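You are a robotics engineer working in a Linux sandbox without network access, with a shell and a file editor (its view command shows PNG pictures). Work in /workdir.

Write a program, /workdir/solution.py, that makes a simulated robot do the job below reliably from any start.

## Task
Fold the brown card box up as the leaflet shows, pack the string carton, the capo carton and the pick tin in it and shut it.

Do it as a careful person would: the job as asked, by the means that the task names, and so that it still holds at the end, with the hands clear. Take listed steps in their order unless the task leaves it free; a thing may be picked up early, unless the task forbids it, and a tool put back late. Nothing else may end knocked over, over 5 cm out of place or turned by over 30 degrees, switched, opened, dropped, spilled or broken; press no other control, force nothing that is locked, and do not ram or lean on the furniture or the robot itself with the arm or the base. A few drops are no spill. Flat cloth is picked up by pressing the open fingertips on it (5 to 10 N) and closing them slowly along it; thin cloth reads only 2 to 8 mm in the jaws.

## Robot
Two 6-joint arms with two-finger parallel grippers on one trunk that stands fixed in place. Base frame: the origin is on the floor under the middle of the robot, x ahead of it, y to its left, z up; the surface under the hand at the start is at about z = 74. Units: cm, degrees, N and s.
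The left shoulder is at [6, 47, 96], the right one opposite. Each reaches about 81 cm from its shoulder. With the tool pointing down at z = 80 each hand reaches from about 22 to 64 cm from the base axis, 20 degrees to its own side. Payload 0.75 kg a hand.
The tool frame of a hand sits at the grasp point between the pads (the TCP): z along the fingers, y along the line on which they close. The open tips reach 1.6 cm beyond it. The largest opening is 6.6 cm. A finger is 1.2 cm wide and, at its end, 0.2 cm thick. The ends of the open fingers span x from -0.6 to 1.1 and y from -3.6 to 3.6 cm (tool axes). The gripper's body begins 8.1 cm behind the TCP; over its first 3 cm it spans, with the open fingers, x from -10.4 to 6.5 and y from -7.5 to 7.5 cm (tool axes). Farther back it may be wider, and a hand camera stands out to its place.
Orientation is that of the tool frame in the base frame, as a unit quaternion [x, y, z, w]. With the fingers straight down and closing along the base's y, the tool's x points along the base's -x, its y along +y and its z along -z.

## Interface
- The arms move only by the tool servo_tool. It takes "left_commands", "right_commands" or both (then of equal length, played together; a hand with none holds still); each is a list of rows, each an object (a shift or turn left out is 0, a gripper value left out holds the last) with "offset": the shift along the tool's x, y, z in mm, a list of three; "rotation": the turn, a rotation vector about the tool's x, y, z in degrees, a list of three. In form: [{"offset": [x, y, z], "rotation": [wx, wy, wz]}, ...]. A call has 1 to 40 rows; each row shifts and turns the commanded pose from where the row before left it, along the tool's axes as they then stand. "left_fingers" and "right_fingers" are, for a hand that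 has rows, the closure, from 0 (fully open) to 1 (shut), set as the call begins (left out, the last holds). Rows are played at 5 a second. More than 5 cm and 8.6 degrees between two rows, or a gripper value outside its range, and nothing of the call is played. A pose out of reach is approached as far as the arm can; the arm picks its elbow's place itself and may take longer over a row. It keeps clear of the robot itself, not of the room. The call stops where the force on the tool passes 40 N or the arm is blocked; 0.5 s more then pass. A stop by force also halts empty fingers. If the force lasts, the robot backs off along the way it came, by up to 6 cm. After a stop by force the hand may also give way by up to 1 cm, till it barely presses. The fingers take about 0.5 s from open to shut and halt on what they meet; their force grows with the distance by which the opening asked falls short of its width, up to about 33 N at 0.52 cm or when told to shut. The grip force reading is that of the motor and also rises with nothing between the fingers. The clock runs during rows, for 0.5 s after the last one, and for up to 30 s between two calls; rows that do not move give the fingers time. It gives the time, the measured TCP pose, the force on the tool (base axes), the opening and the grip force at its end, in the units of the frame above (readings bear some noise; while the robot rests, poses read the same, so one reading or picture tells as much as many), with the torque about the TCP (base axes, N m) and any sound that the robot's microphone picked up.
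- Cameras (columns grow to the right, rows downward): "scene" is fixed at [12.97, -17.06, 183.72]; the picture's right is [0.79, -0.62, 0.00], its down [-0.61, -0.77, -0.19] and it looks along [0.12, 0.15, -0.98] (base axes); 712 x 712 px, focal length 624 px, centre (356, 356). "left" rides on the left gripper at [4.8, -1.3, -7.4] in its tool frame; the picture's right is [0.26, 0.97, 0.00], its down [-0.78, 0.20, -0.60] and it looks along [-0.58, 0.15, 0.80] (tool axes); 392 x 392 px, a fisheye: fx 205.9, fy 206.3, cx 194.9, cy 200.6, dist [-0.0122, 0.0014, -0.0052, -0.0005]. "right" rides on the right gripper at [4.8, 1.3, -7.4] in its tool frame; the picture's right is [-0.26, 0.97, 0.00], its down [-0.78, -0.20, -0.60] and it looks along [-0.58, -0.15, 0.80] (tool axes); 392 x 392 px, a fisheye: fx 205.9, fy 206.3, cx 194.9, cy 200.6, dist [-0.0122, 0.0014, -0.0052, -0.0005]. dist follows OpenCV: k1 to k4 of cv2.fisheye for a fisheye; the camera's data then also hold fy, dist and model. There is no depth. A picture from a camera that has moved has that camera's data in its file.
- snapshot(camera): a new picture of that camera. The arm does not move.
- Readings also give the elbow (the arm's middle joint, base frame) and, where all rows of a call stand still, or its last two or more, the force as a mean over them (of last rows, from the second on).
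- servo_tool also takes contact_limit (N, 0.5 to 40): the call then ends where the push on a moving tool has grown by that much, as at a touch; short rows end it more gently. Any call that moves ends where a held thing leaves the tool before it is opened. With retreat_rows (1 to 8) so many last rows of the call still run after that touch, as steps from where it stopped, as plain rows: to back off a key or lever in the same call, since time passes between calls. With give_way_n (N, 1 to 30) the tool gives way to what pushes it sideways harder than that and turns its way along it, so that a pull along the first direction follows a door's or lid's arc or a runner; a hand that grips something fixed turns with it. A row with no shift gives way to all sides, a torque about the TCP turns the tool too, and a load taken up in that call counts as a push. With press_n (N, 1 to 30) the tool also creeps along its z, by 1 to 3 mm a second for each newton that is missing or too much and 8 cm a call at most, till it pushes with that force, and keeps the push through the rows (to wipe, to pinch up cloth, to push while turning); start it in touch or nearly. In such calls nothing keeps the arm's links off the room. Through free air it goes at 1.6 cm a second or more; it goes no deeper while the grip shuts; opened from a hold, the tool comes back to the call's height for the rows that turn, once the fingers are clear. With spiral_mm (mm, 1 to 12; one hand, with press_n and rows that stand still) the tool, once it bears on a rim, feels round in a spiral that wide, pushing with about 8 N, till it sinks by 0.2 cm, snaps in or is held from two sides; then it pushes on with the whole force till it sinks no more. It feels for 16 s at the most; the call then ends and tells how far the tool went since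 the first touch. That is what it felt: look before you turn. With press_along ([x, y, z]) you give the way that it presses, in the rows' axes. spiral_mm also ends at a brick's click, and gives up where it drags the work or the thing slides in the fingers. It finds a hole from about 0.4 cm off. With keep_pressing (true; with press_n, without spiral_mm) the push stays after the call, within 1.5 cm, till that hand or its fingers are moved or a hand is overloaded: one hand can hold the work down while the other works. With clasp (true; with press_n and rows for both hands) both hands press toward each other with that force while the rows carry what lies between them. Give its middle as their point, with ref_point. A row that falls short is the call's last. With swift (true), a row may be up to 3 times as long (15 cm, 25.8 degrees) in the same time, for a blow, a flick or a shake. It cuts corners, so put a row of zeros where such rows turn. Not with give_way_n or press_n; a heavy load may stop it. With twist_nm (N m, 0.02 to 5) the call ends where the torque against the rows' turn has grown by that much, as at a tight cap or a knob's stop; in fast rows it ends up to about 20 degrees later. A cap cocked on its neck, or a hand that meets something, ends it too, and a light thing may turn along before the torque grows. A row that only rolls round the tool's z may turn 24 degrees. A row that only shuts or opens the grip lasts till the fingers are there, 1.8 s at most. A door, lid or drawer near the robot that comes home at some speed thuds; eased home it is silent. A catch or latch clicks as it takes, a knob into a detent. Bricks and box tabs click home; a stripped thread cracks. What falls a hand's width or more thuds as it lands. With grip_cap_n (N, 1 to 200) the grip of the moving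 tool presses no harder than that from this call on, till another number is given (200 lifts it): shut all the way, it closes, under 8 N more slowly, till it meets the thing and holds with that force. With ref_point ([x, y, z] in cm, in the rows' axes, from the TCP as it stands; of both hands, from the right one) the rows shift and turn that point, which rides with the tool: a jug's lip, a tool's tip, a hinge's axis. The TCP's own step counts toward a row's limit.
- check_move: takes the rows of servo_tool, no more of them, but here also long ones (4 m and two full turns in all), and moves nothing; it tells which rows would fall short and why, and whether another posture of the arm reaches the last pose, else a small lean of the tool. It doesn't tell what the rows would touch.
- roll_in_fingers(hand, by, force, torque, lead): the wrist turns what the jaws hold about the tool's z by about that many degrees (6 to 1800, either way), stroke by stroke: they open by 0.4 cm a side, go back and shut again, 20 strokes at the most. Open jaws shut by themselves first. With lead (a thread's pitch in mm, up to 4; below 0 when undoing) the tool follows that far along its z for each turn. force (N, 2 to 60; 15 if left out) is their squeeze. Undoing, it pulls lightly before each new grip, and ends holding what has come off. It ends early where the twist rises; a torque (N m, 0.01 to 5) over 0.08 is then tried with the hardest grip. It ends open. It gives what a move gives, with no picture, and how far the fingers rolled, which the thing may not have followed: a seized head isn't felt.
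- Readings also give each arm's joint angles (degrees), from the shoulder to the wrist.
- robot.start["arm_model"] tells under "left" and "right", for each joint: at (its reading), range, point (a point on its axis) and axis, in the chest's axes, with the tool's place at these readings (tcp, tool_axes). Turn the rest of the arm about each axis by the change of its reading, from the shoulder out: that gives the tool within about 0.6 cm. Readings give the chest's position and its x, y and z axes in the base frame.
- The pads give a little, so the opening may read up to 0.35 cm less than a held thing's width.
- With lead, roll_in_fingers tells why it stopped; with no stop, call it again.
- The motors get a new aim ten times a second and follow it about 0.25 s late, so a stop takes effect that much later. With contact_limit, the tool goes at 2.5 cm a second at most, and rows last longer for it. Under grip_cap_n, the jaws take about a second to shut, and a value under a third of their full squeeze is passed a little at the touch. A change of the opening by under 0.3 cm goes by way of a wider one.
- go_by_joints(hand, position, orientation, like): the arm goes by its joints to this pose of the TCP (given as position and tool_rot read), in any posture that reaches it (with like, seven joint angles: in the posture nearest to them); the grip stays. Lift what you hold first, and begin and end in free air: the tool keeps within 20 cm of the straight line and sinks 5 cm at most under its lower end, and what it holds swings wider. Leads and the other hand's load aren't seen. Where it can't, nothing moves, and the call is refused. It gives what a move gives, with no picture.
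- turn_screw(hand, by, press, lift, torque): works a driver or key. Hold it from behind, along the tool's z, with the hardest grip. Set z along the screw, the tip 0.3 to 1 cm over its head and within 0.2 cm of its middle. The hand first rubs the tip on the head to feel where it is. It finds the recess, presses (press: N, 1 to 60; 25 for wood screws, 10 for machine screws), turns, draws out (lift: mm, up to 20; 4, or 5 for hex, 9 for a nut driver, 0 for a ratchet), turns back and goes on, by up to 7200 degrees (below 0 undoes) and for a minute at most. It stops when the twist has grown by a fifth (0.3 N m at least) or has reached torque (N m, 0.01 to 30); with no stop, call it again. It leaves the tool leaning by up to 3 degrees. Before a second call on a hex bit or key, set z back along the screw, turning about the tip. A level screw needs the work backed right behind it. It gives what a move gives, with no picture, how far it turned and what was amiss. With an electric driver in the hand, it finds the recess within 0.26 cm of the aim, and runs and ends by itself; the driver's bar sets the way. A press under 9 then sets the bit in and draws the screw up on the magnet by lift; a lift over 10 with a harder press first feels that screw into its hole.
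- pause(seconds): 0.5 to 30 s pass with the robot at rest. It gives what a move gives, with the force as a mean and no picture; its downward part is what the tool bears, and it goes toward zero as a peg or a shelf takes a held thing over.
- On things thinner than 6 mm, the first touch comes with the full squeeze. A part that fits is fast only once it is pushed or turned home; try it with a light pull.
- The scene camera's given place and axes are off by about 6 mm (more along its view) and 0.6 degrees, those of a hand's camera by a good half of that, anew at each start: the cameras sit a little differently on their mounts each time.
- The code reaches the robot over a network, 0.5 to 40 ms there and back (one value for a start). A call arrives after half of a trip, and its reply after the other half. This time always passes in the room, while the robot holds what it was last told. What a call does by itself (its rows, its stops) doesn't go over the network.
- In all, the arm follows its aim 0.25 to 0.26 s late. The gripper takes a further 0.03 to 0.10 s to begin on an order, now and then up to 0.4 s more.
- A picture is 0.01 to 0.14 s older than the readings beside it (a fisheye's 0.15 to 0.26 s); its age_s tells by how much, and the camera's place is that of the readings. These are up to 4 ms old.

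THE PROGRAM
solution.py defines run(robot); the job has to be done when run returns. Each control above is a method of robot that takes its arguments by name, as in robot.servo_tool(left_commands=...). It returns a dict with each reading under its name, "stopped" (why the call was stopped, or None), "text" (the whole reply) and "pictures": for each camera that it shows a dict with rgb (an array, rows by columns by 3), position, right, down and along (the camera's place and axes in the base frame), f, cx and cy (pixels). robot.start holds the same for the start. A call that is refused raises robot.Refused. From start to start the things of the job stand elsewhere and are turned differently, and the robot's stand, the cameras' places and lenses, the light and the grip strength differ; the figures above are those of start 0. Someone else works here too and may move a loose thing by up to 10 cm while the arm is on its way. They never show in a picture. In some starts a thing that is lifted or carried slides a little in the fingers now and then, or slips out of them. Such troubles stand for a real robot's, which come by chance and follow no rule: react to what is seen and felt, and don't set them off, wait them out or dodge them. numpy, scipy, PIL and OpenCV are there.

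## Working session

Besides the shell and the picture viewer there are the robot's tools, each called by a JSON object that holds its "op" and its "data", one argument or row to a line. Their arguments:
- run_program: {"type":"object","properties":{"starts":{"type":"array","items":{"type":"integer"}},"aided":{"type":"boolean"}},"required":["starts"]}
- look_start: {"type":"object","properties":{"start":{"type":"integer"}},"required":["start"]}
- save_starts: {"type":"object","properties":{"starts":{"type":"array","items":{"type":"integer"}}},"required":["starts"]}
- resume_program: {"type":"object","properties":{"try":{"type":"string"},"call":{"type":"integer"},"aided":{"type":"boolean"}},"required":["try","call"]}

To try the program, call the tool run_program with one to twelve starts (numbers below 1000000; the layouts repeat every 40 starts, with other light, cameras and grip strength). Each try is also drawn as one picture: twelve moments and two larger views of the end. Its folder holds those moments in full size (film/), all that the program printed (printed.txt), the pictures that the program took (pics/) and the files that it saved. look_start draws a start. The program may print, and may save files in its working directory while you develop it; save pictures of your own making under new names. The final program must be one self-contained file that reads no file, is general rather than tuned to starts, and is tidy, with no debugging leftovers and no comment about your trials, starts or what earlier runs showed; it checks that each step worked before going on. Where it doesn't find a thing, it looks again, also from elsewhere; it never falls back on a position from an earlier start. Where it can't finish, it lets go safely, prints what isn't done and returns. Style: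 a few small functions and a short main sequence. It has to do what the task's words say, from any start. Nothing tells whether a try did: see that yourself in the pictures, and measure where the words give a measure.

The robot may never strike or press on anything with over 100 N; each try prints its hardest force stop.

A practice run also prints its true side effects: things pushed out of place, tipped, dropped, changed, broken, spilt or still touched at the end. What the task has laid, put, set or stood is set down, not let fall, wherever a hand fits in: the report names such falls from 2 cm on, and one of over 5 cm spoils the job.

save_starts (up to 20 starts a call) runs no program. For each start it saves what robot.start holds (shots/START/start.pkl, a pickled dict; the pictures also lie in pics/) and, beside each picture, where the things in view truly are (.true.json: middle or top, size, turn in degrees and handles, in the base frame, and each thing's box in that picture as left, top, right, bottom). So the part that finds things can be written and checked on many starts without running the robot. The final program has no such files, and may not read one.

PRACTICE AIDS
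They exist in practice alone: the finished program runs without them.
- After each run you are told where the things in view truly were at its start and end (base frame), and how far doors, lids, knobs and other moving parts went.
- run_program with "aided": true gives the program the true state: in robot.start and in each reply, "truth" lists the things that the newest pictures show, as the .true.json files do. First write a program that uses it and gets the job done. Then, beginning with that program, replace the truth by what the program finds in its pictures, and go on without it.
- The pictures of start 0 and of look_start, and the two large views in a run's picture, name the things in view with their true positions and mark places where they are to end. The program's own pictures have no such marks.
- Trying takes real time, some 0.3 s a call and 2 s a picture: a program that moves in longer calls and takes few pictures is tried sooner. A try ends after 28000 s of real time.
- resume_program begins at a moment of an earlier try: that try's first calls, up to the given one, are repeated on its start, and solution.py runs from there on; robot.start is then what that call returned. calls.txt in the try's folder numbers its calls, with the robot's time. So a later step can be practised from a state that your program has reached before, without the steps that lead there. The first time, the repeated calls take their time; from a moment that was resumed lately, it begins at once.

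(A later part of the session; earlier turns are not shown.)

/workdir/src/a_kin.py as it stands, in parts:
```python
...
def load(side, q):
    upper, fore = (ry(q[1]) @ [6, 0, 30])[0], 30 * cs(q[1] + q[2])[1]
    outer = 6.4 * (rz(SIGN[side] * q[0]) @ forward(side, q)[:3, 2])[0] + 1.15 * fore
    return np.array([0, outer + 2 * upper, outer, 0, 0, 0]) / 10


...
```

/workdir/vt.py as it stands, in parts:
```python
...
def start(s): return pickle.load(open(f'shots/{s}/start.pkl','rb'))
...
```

View /workdir/v/a.png

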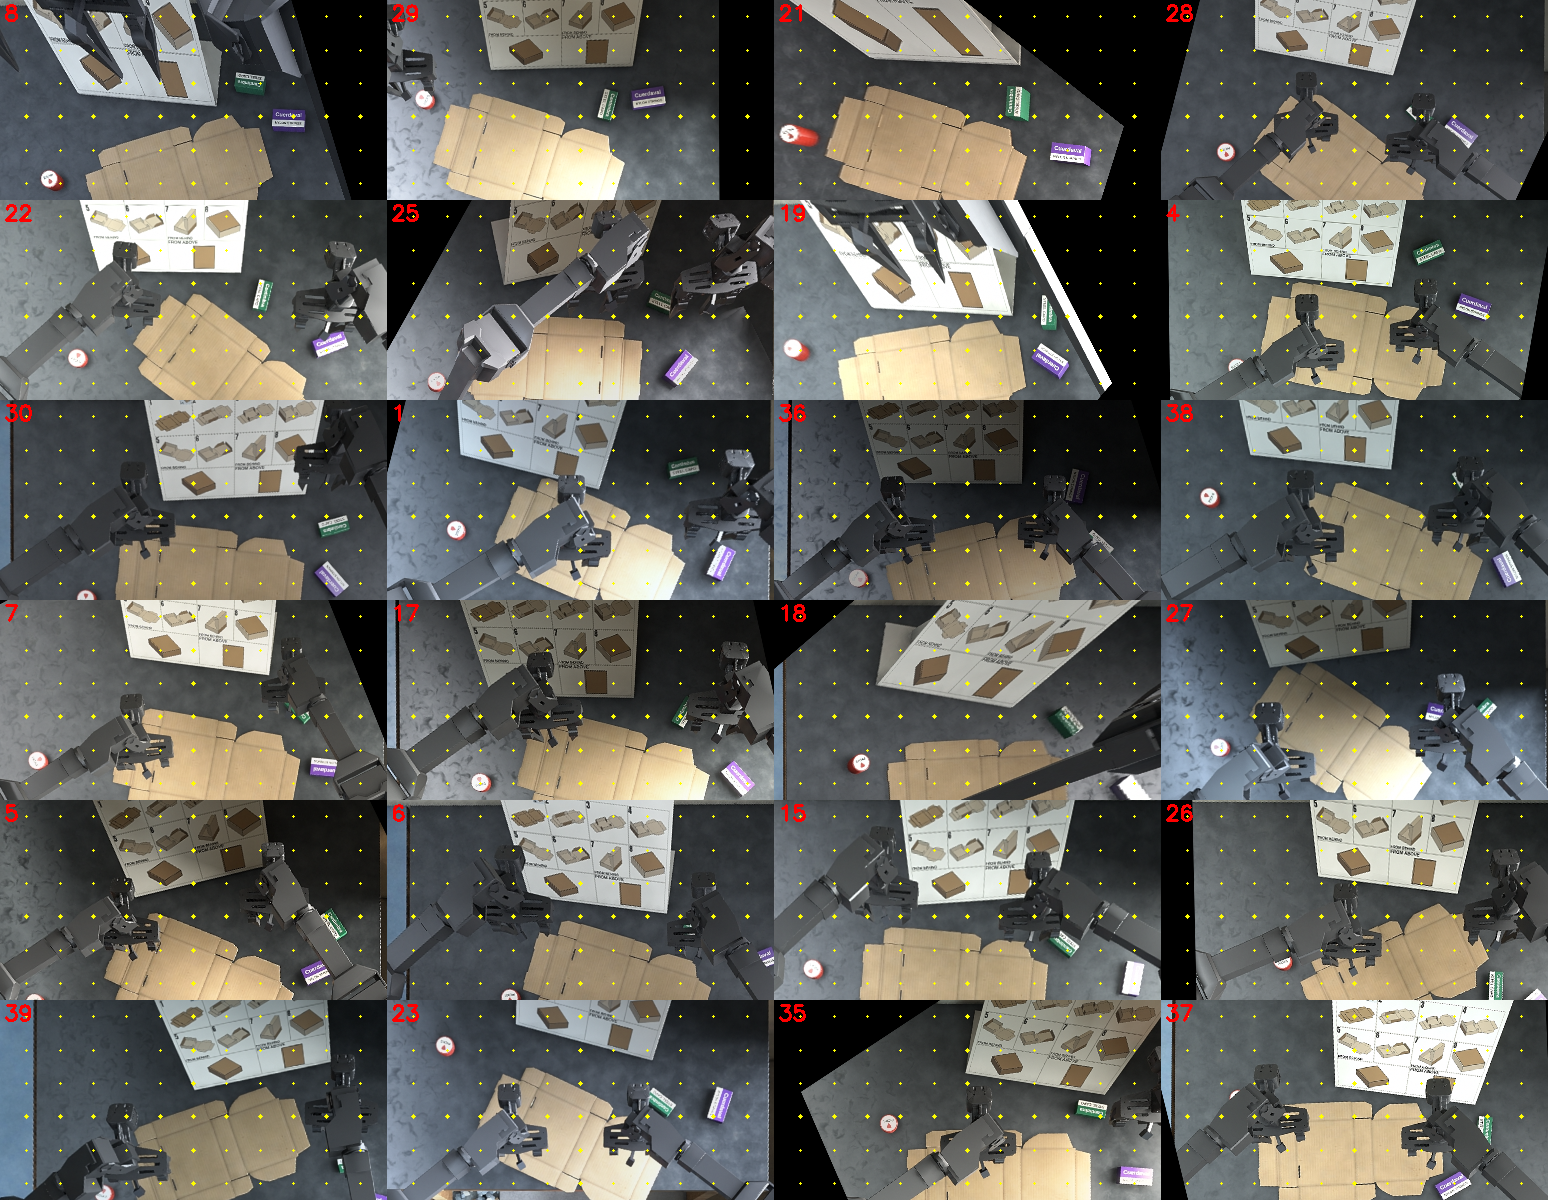

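```bash
cd /workdir; python3 - <<'E'
import pickle
st=pickle.load(open('shots/0/start.pkl','rb'));print([j['range'] for j in (st['arm_model']['right']['joints'] if 'joints' in st['arm_model']['right'] else [])] or st['arm_model']['right'])
E
cat ps.py; python3 ps.py 070 | cut -c1-200 | head -90
```

```text
{'at': [50.22, 6.97, 0.0, 84.37, 0.05, 89.92, 49.95], 'range': [[-175.0, 175.0], [-104.0, 70.0], [0.0, 0.0], [2.0, 178.0], [-175.0, 175.0], [-105.0, 126.0], [-175.0, 175.0]], 'point': [[6.0, -47.0, -4.81], [6.0, -47.0, 0.0], [6.0, -47.0, 0.0], [12.11, -39.66, 29.06], [24.91, -24.29, 28.59], [31.3, -16.61, 28.35], [31.15, -16.78, 17.88]], 'axis': [[0.0, 0.0, 1.0], [-0.7685, 0.6399, 0.0], [0.0, 0.0, 0.0], [-0.7685, 0.6399, 0.0], [0.6397, 0.7683, -0.0234], [-0.7685, 0.6399, 0.0009], [-0.0148, -0.0164, -0.9998]], 'slides': [False, False, False, False, False, False, False], 'tcp': [31.01, -16.94, 8.38], 'tool_axes': [[-0.9999, -0.0038, 0.0141], [-0.004, 0.9999, -0.0163], [-0.0141, -0.0164, -0.9998]]}
# prise statistics
import sys,re,glob
for pat in sys.argv[1:]:
  for d in sorted(glob.glob(f'runs/{pat}*')):
    L=open(d+'/log.txt').read().split('\n');step=''
    for i,l in enumerate(L):
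        if l.startswith('---'): step=''.join(w[0] for w in l.split()[3:]) or l.split()[2][:5]
        if re.match(r'\d+ prise:',l) and 'pinch_rim' in L[i-1]:
            o=f'{d[5:]:12s}{step:6s}{l.split()[0]:4s}'
            j=i-2
            while j<len(L) and 'rise:' not in L[j].replace('prise:','') and j<i+6:
                m=re.match(r'\d+ \S+ ([LR])\[(.*?)\]\[(.*?)\].*w([\d.]+)/(\d+)(.*)',L[j]);j+=1
                if not m: o+=' !';continue
                a,b=[list(map(float,m[k].split())) for k in (2,3)]
                k=0 if step in('fs','ns','fw','nw') else 1
                if abs(a[k])>abs(b[k]): a,b=b,a
                ang=re.search(r'\b(fs|ns|fw|nw|flap|inner)=(-?\d+)',m[6])
                o+=f' |{abs(a[k]):.2f} {a[2]:.2f} {b[2]:.2f} {m[4]}/{m[5]}'+(f' *{ang[2]}' if ang else '')
            print(o)
070_start13 fs    93   |8.97 0.03 -0.27 6.56/0 |9.17 0.02 -0.26 5.88/13 |9.25 0.03 -0.28 5.80/10 |9.34 0.13 1.79 5.40/8 *22 |9.42 0.11 2.61 4.22/0 *4 |9.28 0.17 3.01 4.77/0
070_start13 fs    105  |8.77 0.05 -0.25 6.60/0 |9.12 0.05 -0.23 5.93/11 |9.13 0.04 -0.26 5.93/11 |9.38 0.13 1.75 5.30/7 *26 |9.27 0.21 3.14 4.96/12 *43 |9.12 0.34 3.69 5.58/0 *20
070_start13 ns    154  |8.80 0.21 -0.11 6.55/0 |9.43 0.17 -0.08 5.71/5 |9.47 0.17 -0.10 5.68/3 |9.63 0.18 1.75 5.24/7 *21 |9.70 0.25 3.24 5.00/13 *40 |9.54 0.23 3.55 5.49/0 *17
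070_start13 close 247  |13.86 0.05 -0.25 6.60/0 |14.15 0.04 -0.24 6.07/11 *0 |14.13 0.03 -0.25 6.10/12 |14.11 0.05 1.88 5.98/13 *12 |14.01 0.13 3.44 5.58/12 *90 |13.86 0.13 3.81 6.12/0 *13
070_start13 fw    316  |8.35 0.20 -0.02 5.98/0 |8.39 0.19 -0.04 5.43/13 |8.43 0.19 -0.07 5.41/11 |8.56 0.22 1.81 5.13/12 *25 |8.71 0.27 2.42 3.61/0 *11 |8.69 0.33 2.78 4.10/0
070_start13 fw    329  |8.45 0.22 -0.04 6.01/0 |8.86 0.21 -0.04 5.24/5 |8.98 0.20 -0.06 5.17/2 |8.94 0.23 1.68 4.77/4 *35 |9.06 0.28 2.77 4.18/5 *51 |9.00 0.32 3.15 4.69/0 *24
070_start13 nw    379  |8.28 0.14 -0.16 6.04/0 |8.66 0.13 -0.15 5.34/8 |8.68 0.13 -0.17 5.30/7 |8.75 0.18 1.73 5.07/12 *25 |9.39 0.31 2.85 4.16/13 *41 |9.12 0.28 3.08 4.62/0 *18
070_start13 f     414  |29.37 0.20 -0.08 5.98/0 |29.68 0.20 -0.06 5.28/9 |29.82 0.19 -0.09 5.10/3 |30.15 0.24 1.67 4.65/7 *23 |30.54 0.33 2.83 4.15/13 *41 |30.39 0.36 3.19 4.65/0 *18
070_start14 fs    104  |8.90 0.15 -0.13 6.60/0 |9.20 0.16 -0.08 5.79/6 |9.21 0.17 -0.11 5.78/6 |9.26 0.20 1.83 5.44/10 *22 |9.25 0.19 2.64 4.19/0 *4 |9.05 0.22 3.07 4.80/0
070_start14 fs    117  |9.23 0.15 -0.11 6.59/0 |9.57 0.14 -0.11 5.77/6 |9.71 0.17 -0.12 5.61/2 |9.60 0.20 1.81 5.42/8 *26 |9.62 0.30 3.24 4.96/12 *43 |9.37 0.27 3.58 5.54/0 *19
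070_start14 ns    167  |9.07 0.13 -0.16 6.59/0 |9.53 0.12 -0.15 5.68/6 |9.53 0.12 -0.15 5.68/6 |9.51 0.18 1.87 5.58/12 *22 |9.89 0.22 2.68 4.09/0 *13 |9.87 0.19 2.98 4.59/0
070_start14 ns    179  |8.94 0.13 -0.15 6.63/0 |9.43 0.12 -0.15 5.61/3 |9.41 0.14 -0.15 5.61/4 |9.44 0.17 1.80 5.38/7 *36 |9.74 0.27 3.17 4.83/13 *52 |9.58 0.25 3.44 5.26/0 *25
070_start14 close 276  |13.88 0.16 -0.14 6.61/0 |14.69 0.13 -0.14 5.66/6 |14.75 0.14 -0.14 5.63/4 |14.97 0.19 1.74 5.25/8 *16 |14.95 0.24 3.30 5.14/13 *36 |14.78 0.21 3.59 5.61/0 *15
070_start14 fw    346  |8.02 -0.03 -0.35 6.10/1 |8.12 -0.01 -0.32 5.60/11 |8.12 -0.02 -0.32 5.58/13 |8.25 0.10 1.70 5.24/9 *26 |8.22 0.11 2.31 3.73/0 *7 |8.21 0.14 2.68 4.24/0
070_start14 fw    359  |8.16 -0.02 -0.33 6.10/0 |8.50 -0.04 -0.33 5.27/7 |8.50 -0.05 -0.36 5.25/7 |8.56 0.06 1.57 5.00/9 *33 |8.72 0.11 2.61 4.18/13 *47 |8.72 0.12 2.96 4.68/0 *22
070_start14 nw    410  |8.10 0.31 0.03 6.10/0 |8.74 0.24 0.03 5.21/3 |8.78 0.31 0.03 5.20/2 |9.14 0.23 1.62 4.44/0 |9.23 0.25 2.51 3.78/0 |9.22 0.29 2.90 4.27/0
070_start14 nw    423  |8.27 0.34 0.06 6.12/0 |9.09 0.26 0.05 5.07/2 |9.10 0.32 0.05 5.07/1 |9.42 0.23 1.61 4.48/0 *2 |9.43 0.25 2.48 3.74/0 |9.44 0.28 2.89 4.30/0
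070_start14 nw    435  |8.37 0.34 0.05 6.03/0 |9.23 0.27 0.06 5.16/4 |9.30 0.33 0.05 5.10/2 |9.55 0.22 1.59 4.42/0 *1 |9.67 0.27 2.45 3.66/0 |9.65 0.31 2.85 4.20/0
070_start14 nw    459  |8.24 0.33 0.04 6.09/0 |9.03 0.25 0.05 5.25/6 |9.15 0.30 0.05 5.13/2 |9.45 0.23 1.68 4.64/3 *23 |9.79 0.28 2.86 4.21/12 *42 |9.51 0.26 3.36 5.02/0 *19
070_start14 f     492  |29.37 0.10 -0.19 6.02/1 |29.71 0.09 -0.19 5.20/7 |29.74 0.08 -0.19 5.17/6 |29.71 0.13 1.65 4.97/12 *25 |30.41 0.22 2.75 4.14/13 *41 |30.24 0.17 3.00 4.63/0 *18
070_start15 fs    95   |9.00 0.19 -0.11 6.51/0 |9.52 0.17 -0.10 5.69/3 |9.66 0.16 -0.13 5.56/0 |9.77 0.18 1.74 5.21/6 *21 |9.62 0.23 3.17 4.98/13 *39 |9.42 0.26 3.56 5.52/0 *17
070_start15 ns    145  |9.01 0.09 -0.19 6.56/0 |9.15 0.07 -0.20 5.85/9 |9.13 0.06 -0.21 5.85/9 |9.04 0.15 1.94 5.78/13 *23 |9.50 0.19 2.67 4.15/0 *14 |9.50 0.18 3.00 4.64/0
070_start15 ns    160  |9.09 0.11 -0.19 6.58/0 |9.37 0.08 -0.21 5.63/1 |9.36 0.08 -0.20 5.57/0 |9.34 0.17 1.75 5.30/11 *36 |9.81 0.22 3.07 4.78/10 *54 |9.61 0.24 3.40 5.24/0 *26
070_start15 close 254  |13.85 0.22 -0.09 6.59/0 |14.56 0.18 -0.08 5.80/9 |14.69 0.20 -0.08 5.68/6 |14.83 0.22 1.83 5.42/8 *15 |15.00 0.28 3.32 5.10/12 *36 |14.89 0.24 3.62 5.57/0 *14
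070_start15 fw    321  |8.23 0.00 -0.27 6.11/1 |8.51 0.00 -0.24 5.24/8 |8.52 0.02 -0.28 5.24/7 |8.64 0.05 1.43 4.61/0 *4 |8.76 0.14 2.31 3.66/0 |8.71 0.16 2.65 4.17/0
070_start15 fw    333  |8.13 0.01 -0.27 6.20/1 |8.60 -0.00 -0.25 5.27/7 |8.60 0.01 -0.28 5.27/8 |8.77 0.09 1.59 4.88/8 *28 |8.86 0.18 2.66 4.17/10 *42 |8.71 0.15 2.97 4.70/0 *19
070_start15 nw    382  |8.46 0.12 -0.14 6.00/0 |8.93 0.09 -0.14 5.14/2 |8.92 0.10 -0.15 5.14/2 |9.29 0.12 1.57 4.67/1 *23 |9.63 0.21 2.78 4.21/12 *41 |9.51 0.19 3.06 4.66/0 *18
070_start15 f     417  |29.35 0.02 -0.30 6.00/0 |29.93 0.02 -0.26 5.09/2 |29.96 0.03 -0.25 5.09/1 |30.15 0.07 1.47 4.65/4 *23 |30.48 0.18 2.69 4.17/12 *41 |30.44 0.12 2.91 4.58/0 *18
070_start18 fs    102  |9.00 0.20 -0.07 6.59/0 |9.21 0.19 -0.07 5.92/13 |9.45 0.24 -0.02 5.69/6 |9.57 0.24 1.91 5.45/9 *22 |9.61 0.27 2.71 4.14/0 *4 |9.44 0.22 2.99 4.68/0
070_start18 fs    117  |9.02 0.30 -0.06 6.45/0 |9.79 0.22 -0.05 5.62/2 |9.93 0.21 -0.06 5.49/0 |10.37 0.35 1.73 4.58/4 *14 |9.78 0.28 2.75 4.19/0 *2 |9.73 0.30 3.17 4.79/0 *4
070_start18 fs    129  |9.00 0.25 -0.09 6.49/0 |9.67 0.18 -0.08 5.67/3 |9.85 0.25 -0.05 5.50/0 ! |10.01 0.20 1.76 5.08/0 |9.85 0.26 1.98 5.60/0
070_start18 fs    162  |9.14 0.20 -0.08 6.49/0 |9.48 0.19 -0.07 5.74/7 |9.55 0.21 -0.05 5.66/5 |9.77 0.23 1.81 5.29/7 *26 |9.83 0.34 3.28 4.96/12 *43 |9.63 0.29 3.63 5.55/0 *19
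070_start18 ns    208  |8.96 0.13 -0.17 6.58/0 |9.27 0.11 -0.19 5.83/7 |9.26 0.12 -0.18 5.82/8 |9.28 0.19 1.94 5.67/12 *23 |9.78 0.31 3.26 4.93/12 *39 |9.56 0.26 3.58 5.46/0 *17
070_start18 close 307  |13.91 0.26 -0.03 6.55/0 |14.57 0.22 -0.03 5.78/8 |14.74 0.22 -0.06 5.63/3 |14.94 0.26 1.84 5.29/6 *16 |14.98 0.34 3.36 5.12/12 *35 |14.84 0.28 3.66 5.60/0 *14
070_start18 fw    376  |8.18 0.13 -0.16 6.05/0 |8.55 0.12 -0.13 5.27/7 |8.57 0.11 -0.16 5.26/7 |8.54 0.15 1.65 4.90/8 *24 |8.59 0.18 2.37 3.69/0 *6 |8.61 0.23 2.80 4.28/0
070_start18 fw    390  |8.17 0.10 -0.19 6.05/0 |8.52 0.08 -0.18 5.33/10 |8.67 0.10 -0.18 5.18/4 |8.82 0.13 1.60 4.89/6 *30 |9.03 0.18 2.71 4.17/13 *47 |8.95 0.22 3.05 4.66/0 *22
070_start18 nw    439  |8.46 0.15 -0.14 6.07/0 |8.78 0.12 -0.14 5.21/4 |8.77 0.12 -0.15 5.21/4 ! |8.61 0.18 -0.12 5.37/0 ! ! !
070_start18 nw    462  |8.38 0.18 -0.12 6.07/0 |8.88 0.14 -0.12 5.12/0 |8.87 0.14 -0.14 5.12/1 |9.02 0.15 1.60 4.82/6 *23 |9.55 0.26 2.81 4.18/13 *41 |9.32 0.23 3.04 4.60/0 *18
070_start18 f     496  |29.23 0.12 -0.19 6.05/0 |29.76 0.10 -0.17 5.27/8 |29.88 0.11 -0.17 5.13/4 |30.05 0.13 1.56 4.77/5 *23 |30.53 0.22 2.73 4.16/13 *40 |30.44 0.21 3.04 4.65/0 *18
070_start2  fs    91   |8.92 0.18 -0.13 6.56/0 |9.27 0.15 -0.12 5.87/5 |9.37 0.15 -0.14 5.77/4 |9.48 0.18 1.75 5.33/7 *21 ! |9.35 0.40 2.38 4.45/0 *5 |9.12 0.27 2.46 4.97/0
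070_start2  fs    106  |9.23 0.15 -0.07 6.60/0 |9.57 0.13 -0.06 5.63/3 |9.54 0.14 -0.13 5.59/1 |9.37 0.21 1.83 5.40/7 *26 |9.42 0.29 3.22 4.96/12 *43 |9.20 0.29 3.56 5.48/0 *19
070_start2  ns    155  |9.03 0.17 -0.14 6.59/0 |9.12 0.19 -0.12 5.93/8 |9.10 0.16 -0.11 5.91/8 |9.39 0.21 1.66 4.73/0 *5 |9.31 0.24 2.63 4.02/0 |9.33 0.28 3.01 4.52/0
070_start2  ns    167  |8.94 0.15 -0.17 6.59/0 |9.06 0.18 -0.12 5.96/7 |9.05 0.17 -0.10 5.93/8 |9.27 0.20 1.81 5.22/4 *26 |9.34 0.27 3.22 4.96/12 *44 |9.41 0.24 3.52 5.37/0 *19
070_start2  close 267  |13.90 0.13 -0.13 6.58/0 |14.10 0.11 -0.14 5.95/8 |14.34 0.12 -0.15 5.71/4 |14.47 0.21 1.73 5.15/2 *16 |14.37 0.29 3.31 5.13/11 *34 |14.34 0.26 3.64 5.60/0 *14
070_start2  fw    334  |8.30 0.19 -0.14 5.98/0 |8.94 0.13 -0.15 5.22/3 |9.14 0.15 -0.15 5.01/0 |9.15 0.20 1.64 4.80/5 *23 |9.26 0.16 2.27 3.55/0 *4 |9.24 0.18 2.61 4.04/0
070_start2  fw    346  |8.37 0.16 -0.15 6.00/0 |8.83 0.12 -0.15 5.21/2 |8.98 0.14 -0.15 5.08/0 |9.08 0.18 1.59 4.71/2 *27 |9.13 0.22 2.73 4.19/10 *44 |9.10 0.23 3.02 4.62/0 *20
070_start2  nw    395  |8.36 0.17 -0.11 6.09/0 |8.58 0.17 -0.08 5.33/4 |8.55 0.16 -0.12 5.32/5 |8.56 0.17 1.75 5.13/11 *26 |9.25 0.30 2.81 4.10/6 *41 |9.12 0.25 3.01 4.48/0 *18
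070_start2  f     430  |29.18 0.14 -0.13 6.00/0 |29.38 0.13 -0.13 5.39/8 |29.39 0.13 -0.14 5.38/7 |29.69 0.16 1.68 4.90/8 *25 |29.93 0.30 2.74 4.07/6 *40 |29.79 0.22 2.99 4.55/0 *18
070_start24 fs    85   |9.05 0.19 -0.08 6.52/0 |9.42 0.18 -0.07 5.72/5 |9.61 0.17 -0.10 5.56/0 |9.82 0.21 1.77 5.23/5 *21 ! |9.83 0.21 2.99 4.66/0 *13 |9.73 0.22 3.34 5.23/0
070_start24 fs    100  |8.92 0.18 -0.09 6.53/0 |9.33 0.16 -0.09 5.69/3 |9.51 0.21 -0.08 5.52/0 |9.55 0.20 1.72 5.13/3 *34 |9.58 0.30 3.13 4.78/12 *52 |9.30 0.26 3.44 5.33/0 *25
070_start24 ns    150  |9.00 0.07 -0.25 6.59/0 |9.29 0.04 -0.26 5.85/8 |9.26 0.04 -0.26 5.85/8 |9.20 0.11 1.86 5.74/14 *23 |9.58 0.18 2.65 4.16/0 *14 |9.57 0.20 3.00 4.64/0
070_start24 ns    163  |9.05 0.05 -0.25 6.55/0 |9.28 0.06 -0.24 5.64/0 |9.23 0.06 -0.23 5.56/0 |9.21 0.11 1.70 5.33/10 *38 |9.46 0.19 3.05 4.80/8 *55 |9.47 0.18 3.36 5.25/0 *28
070_start24 close 265  |13.72 0.16 -0.12 6.58/0 |14.08 0.17 -0.11 6.01/10 |14.17 0.18 -0.10 5.93/8 |14.20 0.19 1.89 5.73/12 *12 |14.18 0.22 3.53 5.59/14 *34 |14.11 0.22 3.89 6.09/0 *13
070_start24 fw    327  |8.26 0.13 -0.20 6.03/0 |8.78 0.08 -0.20 5.27/5 |8.86 0.08 -0.21 5.20/2 |9.02 0.15 1.61 4.84/8 *24 |9.23 0.17 2.29 3.59/0 *5 |9.09 0.19 2.63 4.09/0
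070_start24 fw    341  |8.15 0.11 -0.17 6.08/0 |8.38 0.09 -0.17 5.46/11 |8.39 0.09 -0.18 5.46/11 |8.38 0.15 1.63 4.96/10 *28 |8.58 0.22 2.69 4.18/9 *42 |8.46 0.22 3.01 4.67/0 *19
070_start24 nw    392  |8.26 0.15 -0.14 6.10/0 |8.57 0.11 -0.16 5.26/4 |8.56 0.09 -0.18 5.26/4 |8.66 0.14 1.65 5.02/11 *24 |9.21 0.21 2.40 3.66/0 *12 |9.22 0.20 2.71 4.13/0
070_start24 nw    406  |8.11 0.14 -0.13 6.09/0 |8.47 0.13 -0.08 5.21/3 |8.51 0.13 -0.16 5.16/2 |8.73 0.13 1.58 4.69/3 *36 |9.09 0.25 2.71 4.05/8 *54 |8.89 0.23 2.97 4.50/0 *26
070_start24 f     440  |29.32 0.13 -0.19 6.00/0 |30.00 0.10 -0.17 5.13/4 |30.03 0.09 -0.20 5.12/3 |30.19 0.11 1.56 4.80/10 *24 |30.63 0.21 2.73 4.22/9 *41 |30.56 0.19 3.02 4.68/0 *18
070_start31 fs    96   |8.87 0.18 -0.13 6.56/0 |9.40 0.15 -0.11 5.65/6 |9.58 0.15 -0.12 5.51/1 |9.57 0.19 1.74 5.21/6 *20 |9.54 0.16 2.62 4.16/0 *3 |9.49 0.25 3.09 4.74/0
070_start31 fs    109  |9.25 0.14 -0.13 6.54/0 |9.70 0.13 -0.13 5.58/1 |9.84 0.13 -0.16 5.49/0 |9.68 0.17 1.73 5.20/3 *24 |9.63 0.25 3.22 4.98/12 *42 |9.50 0.27 3.60 5.56/0 *18
070_start31 ns    158  |8.89 0.12 -0.18 6.59/0 |9.16 0.11 -0.17 5.90/10 |9.24 0.13 -0.17 5.80/7 |9.35 0.16 1.80 5.40/7 *22 |9.58 0.26 3.22 4.97/12 *40 |9.48 0.23 3.53 5.43/0 *17
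070_start31 close 255  |13.96 0.18 -0.11 6.57/0 |14.57 0.13 -0.11 5.80/9 |14.55 0.13 -0.13 5.80/10 |14.50 0.17 1.94 5.75/13 *13 |14.44 0.22 3.56 5.60/12 *34 |14.44 0.23 3.93 6.07/0 *13
070_start31 fw    370  |8.15 0.10 -0.18 6.04/0 |8.39 0.07 -0.19 5.39/10 |8.59 0.09 -0.18 5.18/4 |8.67 0.18 1.54 4.58/0 *3 |8.66 0.19 2.38 3.67/0 |8.64 0.19 2.75 4.24/0
070_start31 fw    383  |8.34 0.14 -0.20 5.99/0 |8.99 0.07 -0.20 5.11/2 |9.08 0.12 -0.17 5.04/0 |9.33 0.15 1.52 4.52/0 *5 |9.27 0.19 2.38 3.66/0 |9.29 0.20 2.72 4.18/0
070_start31 fw    396  |8.36 0.10 -0.20 5.98/0 |8.76 0.08 -0.18 5.17/4 |8.88 0.13 -0.17 5.06/0 |8.99 0.17 1.57 4.68/3 *27 |8.98 0.22 2.72 4.19/14 *44 |8.89 0.19 3.04 4.73/0 *20
070_start31 nw    446  |8.17 0.21 -0.11 6.10/0 |8.63 0.15 -0.13 5.28/7 |8.60 0.14 -0.13 5.27/7 |8.70 0.13 1.65 5.04/12 *25 |9.41 0.18 2.74 4.22/13 *41 |9.19 0.22 3.09 4.70/0 *18
070_start31 f     480  |29.34 0.11 -0.19 5.95/0 |29.85 0.07 -0.19 5.17/4 |29.87 0.08 -0.19 5.17/5 |29.99 0.13 1.60 4.85/8 *24 |30.56 0.21 2.75 4.18/13 *41 |30.45 0.21 3.07 4.66/0 *18
070_start4  fs    92   |8.84 0.14 -0.12 6.46/0 |9.15 0.13 -0.12 5.91/8 |9.50 0.10 -0.17 5.60/1 |9.35 0.18 1.82 5.47/10 *22 |9.31 0.25 3.18 4.96/12 *38 |9.02 0.29 3.59 5.51/0 *16
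070_start4  ns    141  |9.01 0.11 -0.18 6.59/0 |9.20 0.13 -0.17 5.77/6 |9.18 0.12 -0.16 5.77/6 |9.17 0.14 1.85 5.63/11 *23 |9.42 0.23 2.65 4.07/0 *14 |9.42 0.24 3.03 4.63/0
070_start4  ns    155  |9.13 0.12 -0.18 6.56/0 |9.33 0.11 -0.18 5.53/0 |9.28 0.10 -0.18 5.47/0 |9.26 0.13 1.71 5.27/6 *37 |9.50 0.27 3.06 4.65/6 *55 |9.35 0.21 3.31 5.13/0 *27
070_start4  close 260  |13.92 0.18 -0.11 6.59/0 |14.29 0.14 -0.13 5.98/10 |14.32 0.15 -0.14 5.94/10 |14.42 0.15 1.87 5.73/12 *13 |14.36 0.17 3.55 5.62/12 *35 |14.34 0.21 3.84 5.98/0 *14
070_start4  fw    328  |8.29 0.03 -0.28 6.11/0 |8.65 0.02 -0.28 5.32/4 |8.66 -0.00 -0.30 5.32/4 |8.70 0.09 1.63 5.11/10 *25 |9.10 0.15 2.26 3.53/0 *5 |8.98 0.21 2.65 4.07/0
070_start4  fw    343  |8.12 0.04 -0.24 6.10/0 |8.22 0.01 -0.27 5.51/8 |8.23 -0.00 -0.30 5.48/8 |8.57 0.08 1.45 4.48/4 *22 |8.55 0.21 2.73 4.21/8 *40 |8.49 0.20 3.02 4.66/0 *18
070_start4  nw    394  |7.87 0.27 -0.09 6.08/1 |8.57 0.13 -0.12 5.24/4 |8.64 0.11 -0.15 5.15/2 |8.82 0.13 1.60 4.84/5 *23 |9.10 0.29 2.71 4.03/3 *40 |8.99 0.23 2.96 4.50/0 *17
070_start4  f     432  |29.36 0.07 -0.24 6.00/0 |30.02 0.02 -0.26 5.18/4 |30.06 0.03 -0.26 5.10/3 |30.22 0.05 1.50 4.78/8 *24 |30.36 0.24 2.66 4.05/6 *41 |30.22 0.20 2.94 4.53/0 *18
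```

```bash
cd /workdir; ./L 070_start31 6 | grep -A16 "draw_down" | head -18 | cut -c1-200; ./L 070_start31 12 | head -24 | cut -c1-200;  ./L 070_start4 11 | head -24 | cut -c1-200; grep -B3 -A2 "joint 2" runs/070_start31/log.txt | cut -c1-200
```

```text
290 draw_down:1151 L[-5.12 -8.22 1.51] e[0.2 -0.13 -0.87] F[-1 2 13] w0.84/13  fs=88 top=60 inner=119
291 rise:329 R[-0.07 4.5  7.27] e[0.03 -0.14 0.1] F[0 1 -5] w0.06/0  
292 press_tabs_home:1161 R[7.06 -6.87 7.4] e[0.06 0.12 0.2] F[3 10 1] w0.06/0  
294 LOOK press_tabs_home:1163 n=232 moved[0.03 0.01 0.21] err[0.2  0.42 1.25] cpu1.3 
295 press_tabs_home:1164 R[7.04 -8.01 6.73] e[0.03 0.02 0.13] F[4 9 2] w0.06/0   box(38.8,2.1,173,0)
296 settle:318 R[7.02 -8.16 6.74] e[0.02 -0.11 0.14] F[-1 -3 2] w0.06/0  
297 settle:318 R[7.03 -8.09 6.57] e[0.03 -0.04 -0.03] F[-1 0 2] w0.06/0  
  ! 298 left hand out of reach, approached as far as the arm can: row 1 (row 1: the arm would meet the other arm; short by 0.6 cm and 1.0 degrees)
298 draw_down:1151 L[-5.07 -8.26 1.49] e[0. 0. 0.] F[-3 4 15] w0.85/14  
299 press_tabs_home:1168 R[7.12 -8.18 5.82] e[0.12 -0.12 0.32] F[2 6 9] w0.05/0  back=-2 box(38.8,2.1,173,1)
300 press_tabs_home:1168 R[7.09 -8.18 5.75] e[0.09 -0.11 0.25] F[3 7 18] w0.00/0  top=68 inner=112
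  ! 301 heard: click, click
301 press_tabs_home:1168 R[7.11 -8.2  5.6] e[0.11 -0.13 0.1] F[3 6 25] w0.00/0  top=81 inner=99 box(38.8,2.1,173,2)
  ! 302 right hand out of reach, approached as far as the arm can: row 4 (row 4: the arm would meet the other arm; short by 0.8 cm and 1.0 degrees)
302 rise:329 R[7.19 -7.75 5.53] e[0. 0. 0.] F[-1 -3 -3] w0.05/0  back=0 box(38.8,2.1,173,0)
  SNAG 302 Snag('a pose is out of reach') ['close_front:1198', 'press_tabs_home:1171', 'rise:329']
303 release:294 L[-5.18 -8.48 1.55] e[-0.13 -0.15 0.36] F[-6 6 -3] w0.86/13   box(38.9,2.4,173,1)
304 release:295 L[-5.25 -11.75  1.72][-5.12 -5.21 1.68] e[-0.14 -0.15 0.51] F[-2 1 -4] w6.54/0  top=80 box(38.8,2.4,173,0)
--- 12 pack pick tin
540 withdraw:613 R[11.04 24.25 23.73][11.51 29.05 23.71] e[0.32 -0.1 -0.14] F[-6 -4 1] w4.82/0  
542 LOOK shift_box:792 n=430 moved[-0.04 -0.09  0.11] err[0.2  0.33 0.83] cpu0.8 
541 locate pick tin scene True [47.79 48.54 74.88] 0 err [-0.41  0.54] -33
543 pick:839 L[-14.68 -50.12  8.48][-14.02 -43.57  8.48] e[0.06 -0.15 0.12] F[7 0 1] w6.58/0  
544 locate pick tin left True [47.78 48.43 74.88] 0 err [-0.42  0.43] -33
545 pick:841 L[-14.69 -50.03  3.01][-14.04 -43.49  2.99] e[0.02 -0.17 0.14] F[-1 -1 4] w6.58/0   pick[43.7 43.1 74.8]y29
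546 settle:318 L[-14.69 -49.86  2.73][-14.05 -43.31  2.73] e[0.01 -0.  -0.14] F[8 -1 2] w6.58/0   pick[43.  42.3 74.8]y30
547 settle:318 L[-14.88 -49.78  2.86][-14.19 -43.24  2.88] e[-0.15 0.07 0.01] F[-8 0 -5] w6.58/0  
548 settle:318 L[-14.77 -49.84  2.85][-14.05 -43.3  2.85] e[-0.02 0.02 -0.01] F[-7 0 -5] w6.58/0  
549 pick:843 L[-14.72 -49.86  0.35][-14.03 -43.32  0.32] e[0.01 0.01 -0.03] F[-1 -1 2] w6.58/0  
550 pick:844 L[-14.16 -46.53  0.13] e[0.22 0.06 -0.23] F[2 -1 2] w0.00/6  
  SNAG 550 Snag("the pick tin isn't in the hand") ['pack:919', '__enter__:141', 'carrying:866']
551 release:294 L[-14.03 -46.52 -0.02] e[0.13 0.02 -0.15] F[2 -1 3] w0.00/6  
552 release:295 L[-14.02 -46.47 -0.04] e[0.14 0.07 -0.17] F[1 -2 4] w0.00/6  
553 back_off:1309 L[-14.02 -46.38  3.79] e[0.01 0.08 -0.17] F[0 0 -4] w0.00/6  
554 back_off:1309 L[-14.04 -46.42  7.6] e[-0.01 -0.05 -0.19] F[0 0 -4] w0.00/7  
555 back_off:1309 L[-14.07 -46.42 11.63] e[-0.02 -0.02 0.03] F[0 -1 -4] w0.00/6  
556 release:294 R[11.35 24.38 23.57][11.85 29.17 23.54] e[0.21 0.06 -0.12] F[-5 -4 1] w4.82/0  
557 release:295 R[11.29 23.54 23.56][12.01 30.1 23.51] e[0.26 0.1 -0.14] F[-3 -2 -1] w6.60/0  
558 back_off:1312 L[5.39 -26.93 23.93] e[-0.09 0.14 0.07] F[-1 0 -3] w0.00/6  
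560 back_off:1312 R[10.88 23.41 23.72][11.55 29.98 23.71] e[0.25 0.04 -0.14] F[6 2 -3] w6.60/0  
563 LOOK shift_box:792 n=428 moved[ 0.01 -0.02 -0.04] err[0.21 0.31 0.79] cpu0.9 
562 locate pick tin scene True [42.61 42.74 74.88] 0 err [-0.39  0.44] -30
--- 11 pack capo carton
481 withdraw:613 R[11.32 23.66 23.23][12.04 29.4 23.27] e[-0.14 0.15 -0.61] F[-5 -4 0] w5.78/0  
483 LOOK shift_box:792 n=508 moved[ 0.05 -0.01 -0.08] err[-0.06 -0.31 -0.38] cpu1.6 
482 locate capo carton scene True [ 66.98 -21.52  74.88] 113 err [-0.02 -0.32] 0
484 tug:818 R[-25.13 23.12  5.74][-24.45 29.62  5.1] e[0.73 0.52 -1.31] F[12 3 1] w6.57/0  
485 locate capo carton right False
486 tug:821 R[-25.04 26.34  1.52] e[0.48 0.49 -1.08] F[13 4 4] w0.00/17  
487 press:321 R[-25.57 26.15  1.44] e[-0.02 0.31 -0.17] F[12 2 12] w0.00/17   capo[ 67.7 -20.9  74.8]y-67
488 press:324 R[-25.74 26.1  1.45] e[-0.15 -0.05 0.01] F[2 0 15] w0.00/16  
489 drag:769 R[-11.57 27.65  1.59] e[-0.29 -0.1  0.14] F[-8 -2 5] w0.00/16   box(38.2,1.0,187,0) capo[ 53.9 -24.4  74.8]y-67
490 rise:329 R[-11.1  27.75  2.66] e[0.44 0.09 -0.92] F[-3 -1 -5] w0.00/17   stri[34.9 -2.1 75.1]y-83 capo[ 53.6 -24.5  74.8]y-70
491 pick:839 R[-14.32 26.67  7.63][-7.98 28.46 7.67] e[0.07 0.13 -0.71] F[11 3 1] w6.59/0  
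492 locate capo carton right True [ 53.32 -24.83  74.88] 110 err [-0.28 -0.33] 0
493 pick:841 R[-14.59 26.83  2.24][-8.16 28.28 2.27] e[0.18 0.25 -0.6] F[-1 0 3] w6.59/0  fw=88
494 settle:318 R[-14.81 26.72  2.69][-8.37 28.12 2.72] e[-0.02 0.12 -0.15] F[2 1 -3] w6.59/0  
495 settle:318 R[-14.79 26.55  2.76][-8.35 27.98 2.75] e[0.  -0.02 -0.11] F[-6 -2 -3] w6.59/0  
496 pick:843 R[-14.72 26.5  0.32][-8.3 27.96 0.31] e[0.06 -0.06 -0.05] F[-2 0 3] w6.59/0  
497 pick:844 R[-13.68 26.69  0.22][-9.33 27.67 0.21] e[0.07 -0.11 -0.15] F[1 1 4] w4.46/16  fw=90 box(37.6,0.7,190,0) stri[34.5 -2.6 75.1]y-80
  SNAG 497 Snag("the capo carton isn't in the hand") ['pack:919', '__enter__:141', 'carrying:866']
498 release:294 L[4.92 -27.46 23.94] e[0.17 -0.04 -0.02] F[-5 5 1] w0.00/16   box(37.5,0.6,190,0)
499 release:295 L[4.87 -27.42 23.93] e[0.13 -0.02 -0.03] F[-4 5 2] w0.00/17   box(37.4,0.6,191,0)
500 release:294 R[-13.68 26.68  0.21][-9.33 27.66 0.2] e[-0. -0. 0.] F[3 2 6] w4.46/16  
501 release:295 R[-14.62 26.37  0.][-8.25 27.81 0.] e[0.06 -0.08 -0.2] F[2 1 5] w6.54/0  
502 back_off:1309 R[-14.64 26.29  3.76][-8.26 27.73 3.77] e[-0.01 -0.09 -0.24] F[-1 0 -4] w6.55/0   box(37.3,0.6,191,0)
486 hold:944 L[2.58 15.93 1.44] e[0.08 -0.08 0.3] F[5 -10  4] w0.00/2  
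487 settle:318 L[2.51 16.08 1.04] e[0.01 0.08 -0.1] F[5 -9 3] w0.00/1  
488 press:321 L[2.42 16.28 0.19] e[-0.08 0.28 0.05] F[5 -13  8] w0.00/1   box(38.2,0.1,185,0)
  ! 489 left hand out of reach, approached as far as the arm can: row 4 (row 4: joint 2 at its end (1 is at the shoulder); short by 0.9 cm and 1.0 degrees)
489 press:324 L[2.29 16.59 0.09] e[0. 0. 0.] F[1 -5 20] w0.00/2   box(38.3,-0.2,185,0)
491 LOOK fold_up:1026 n=256 moved[ 0.26 -0.52  0.02] err[0.14 0.36 0.89] cpu1.6 
```

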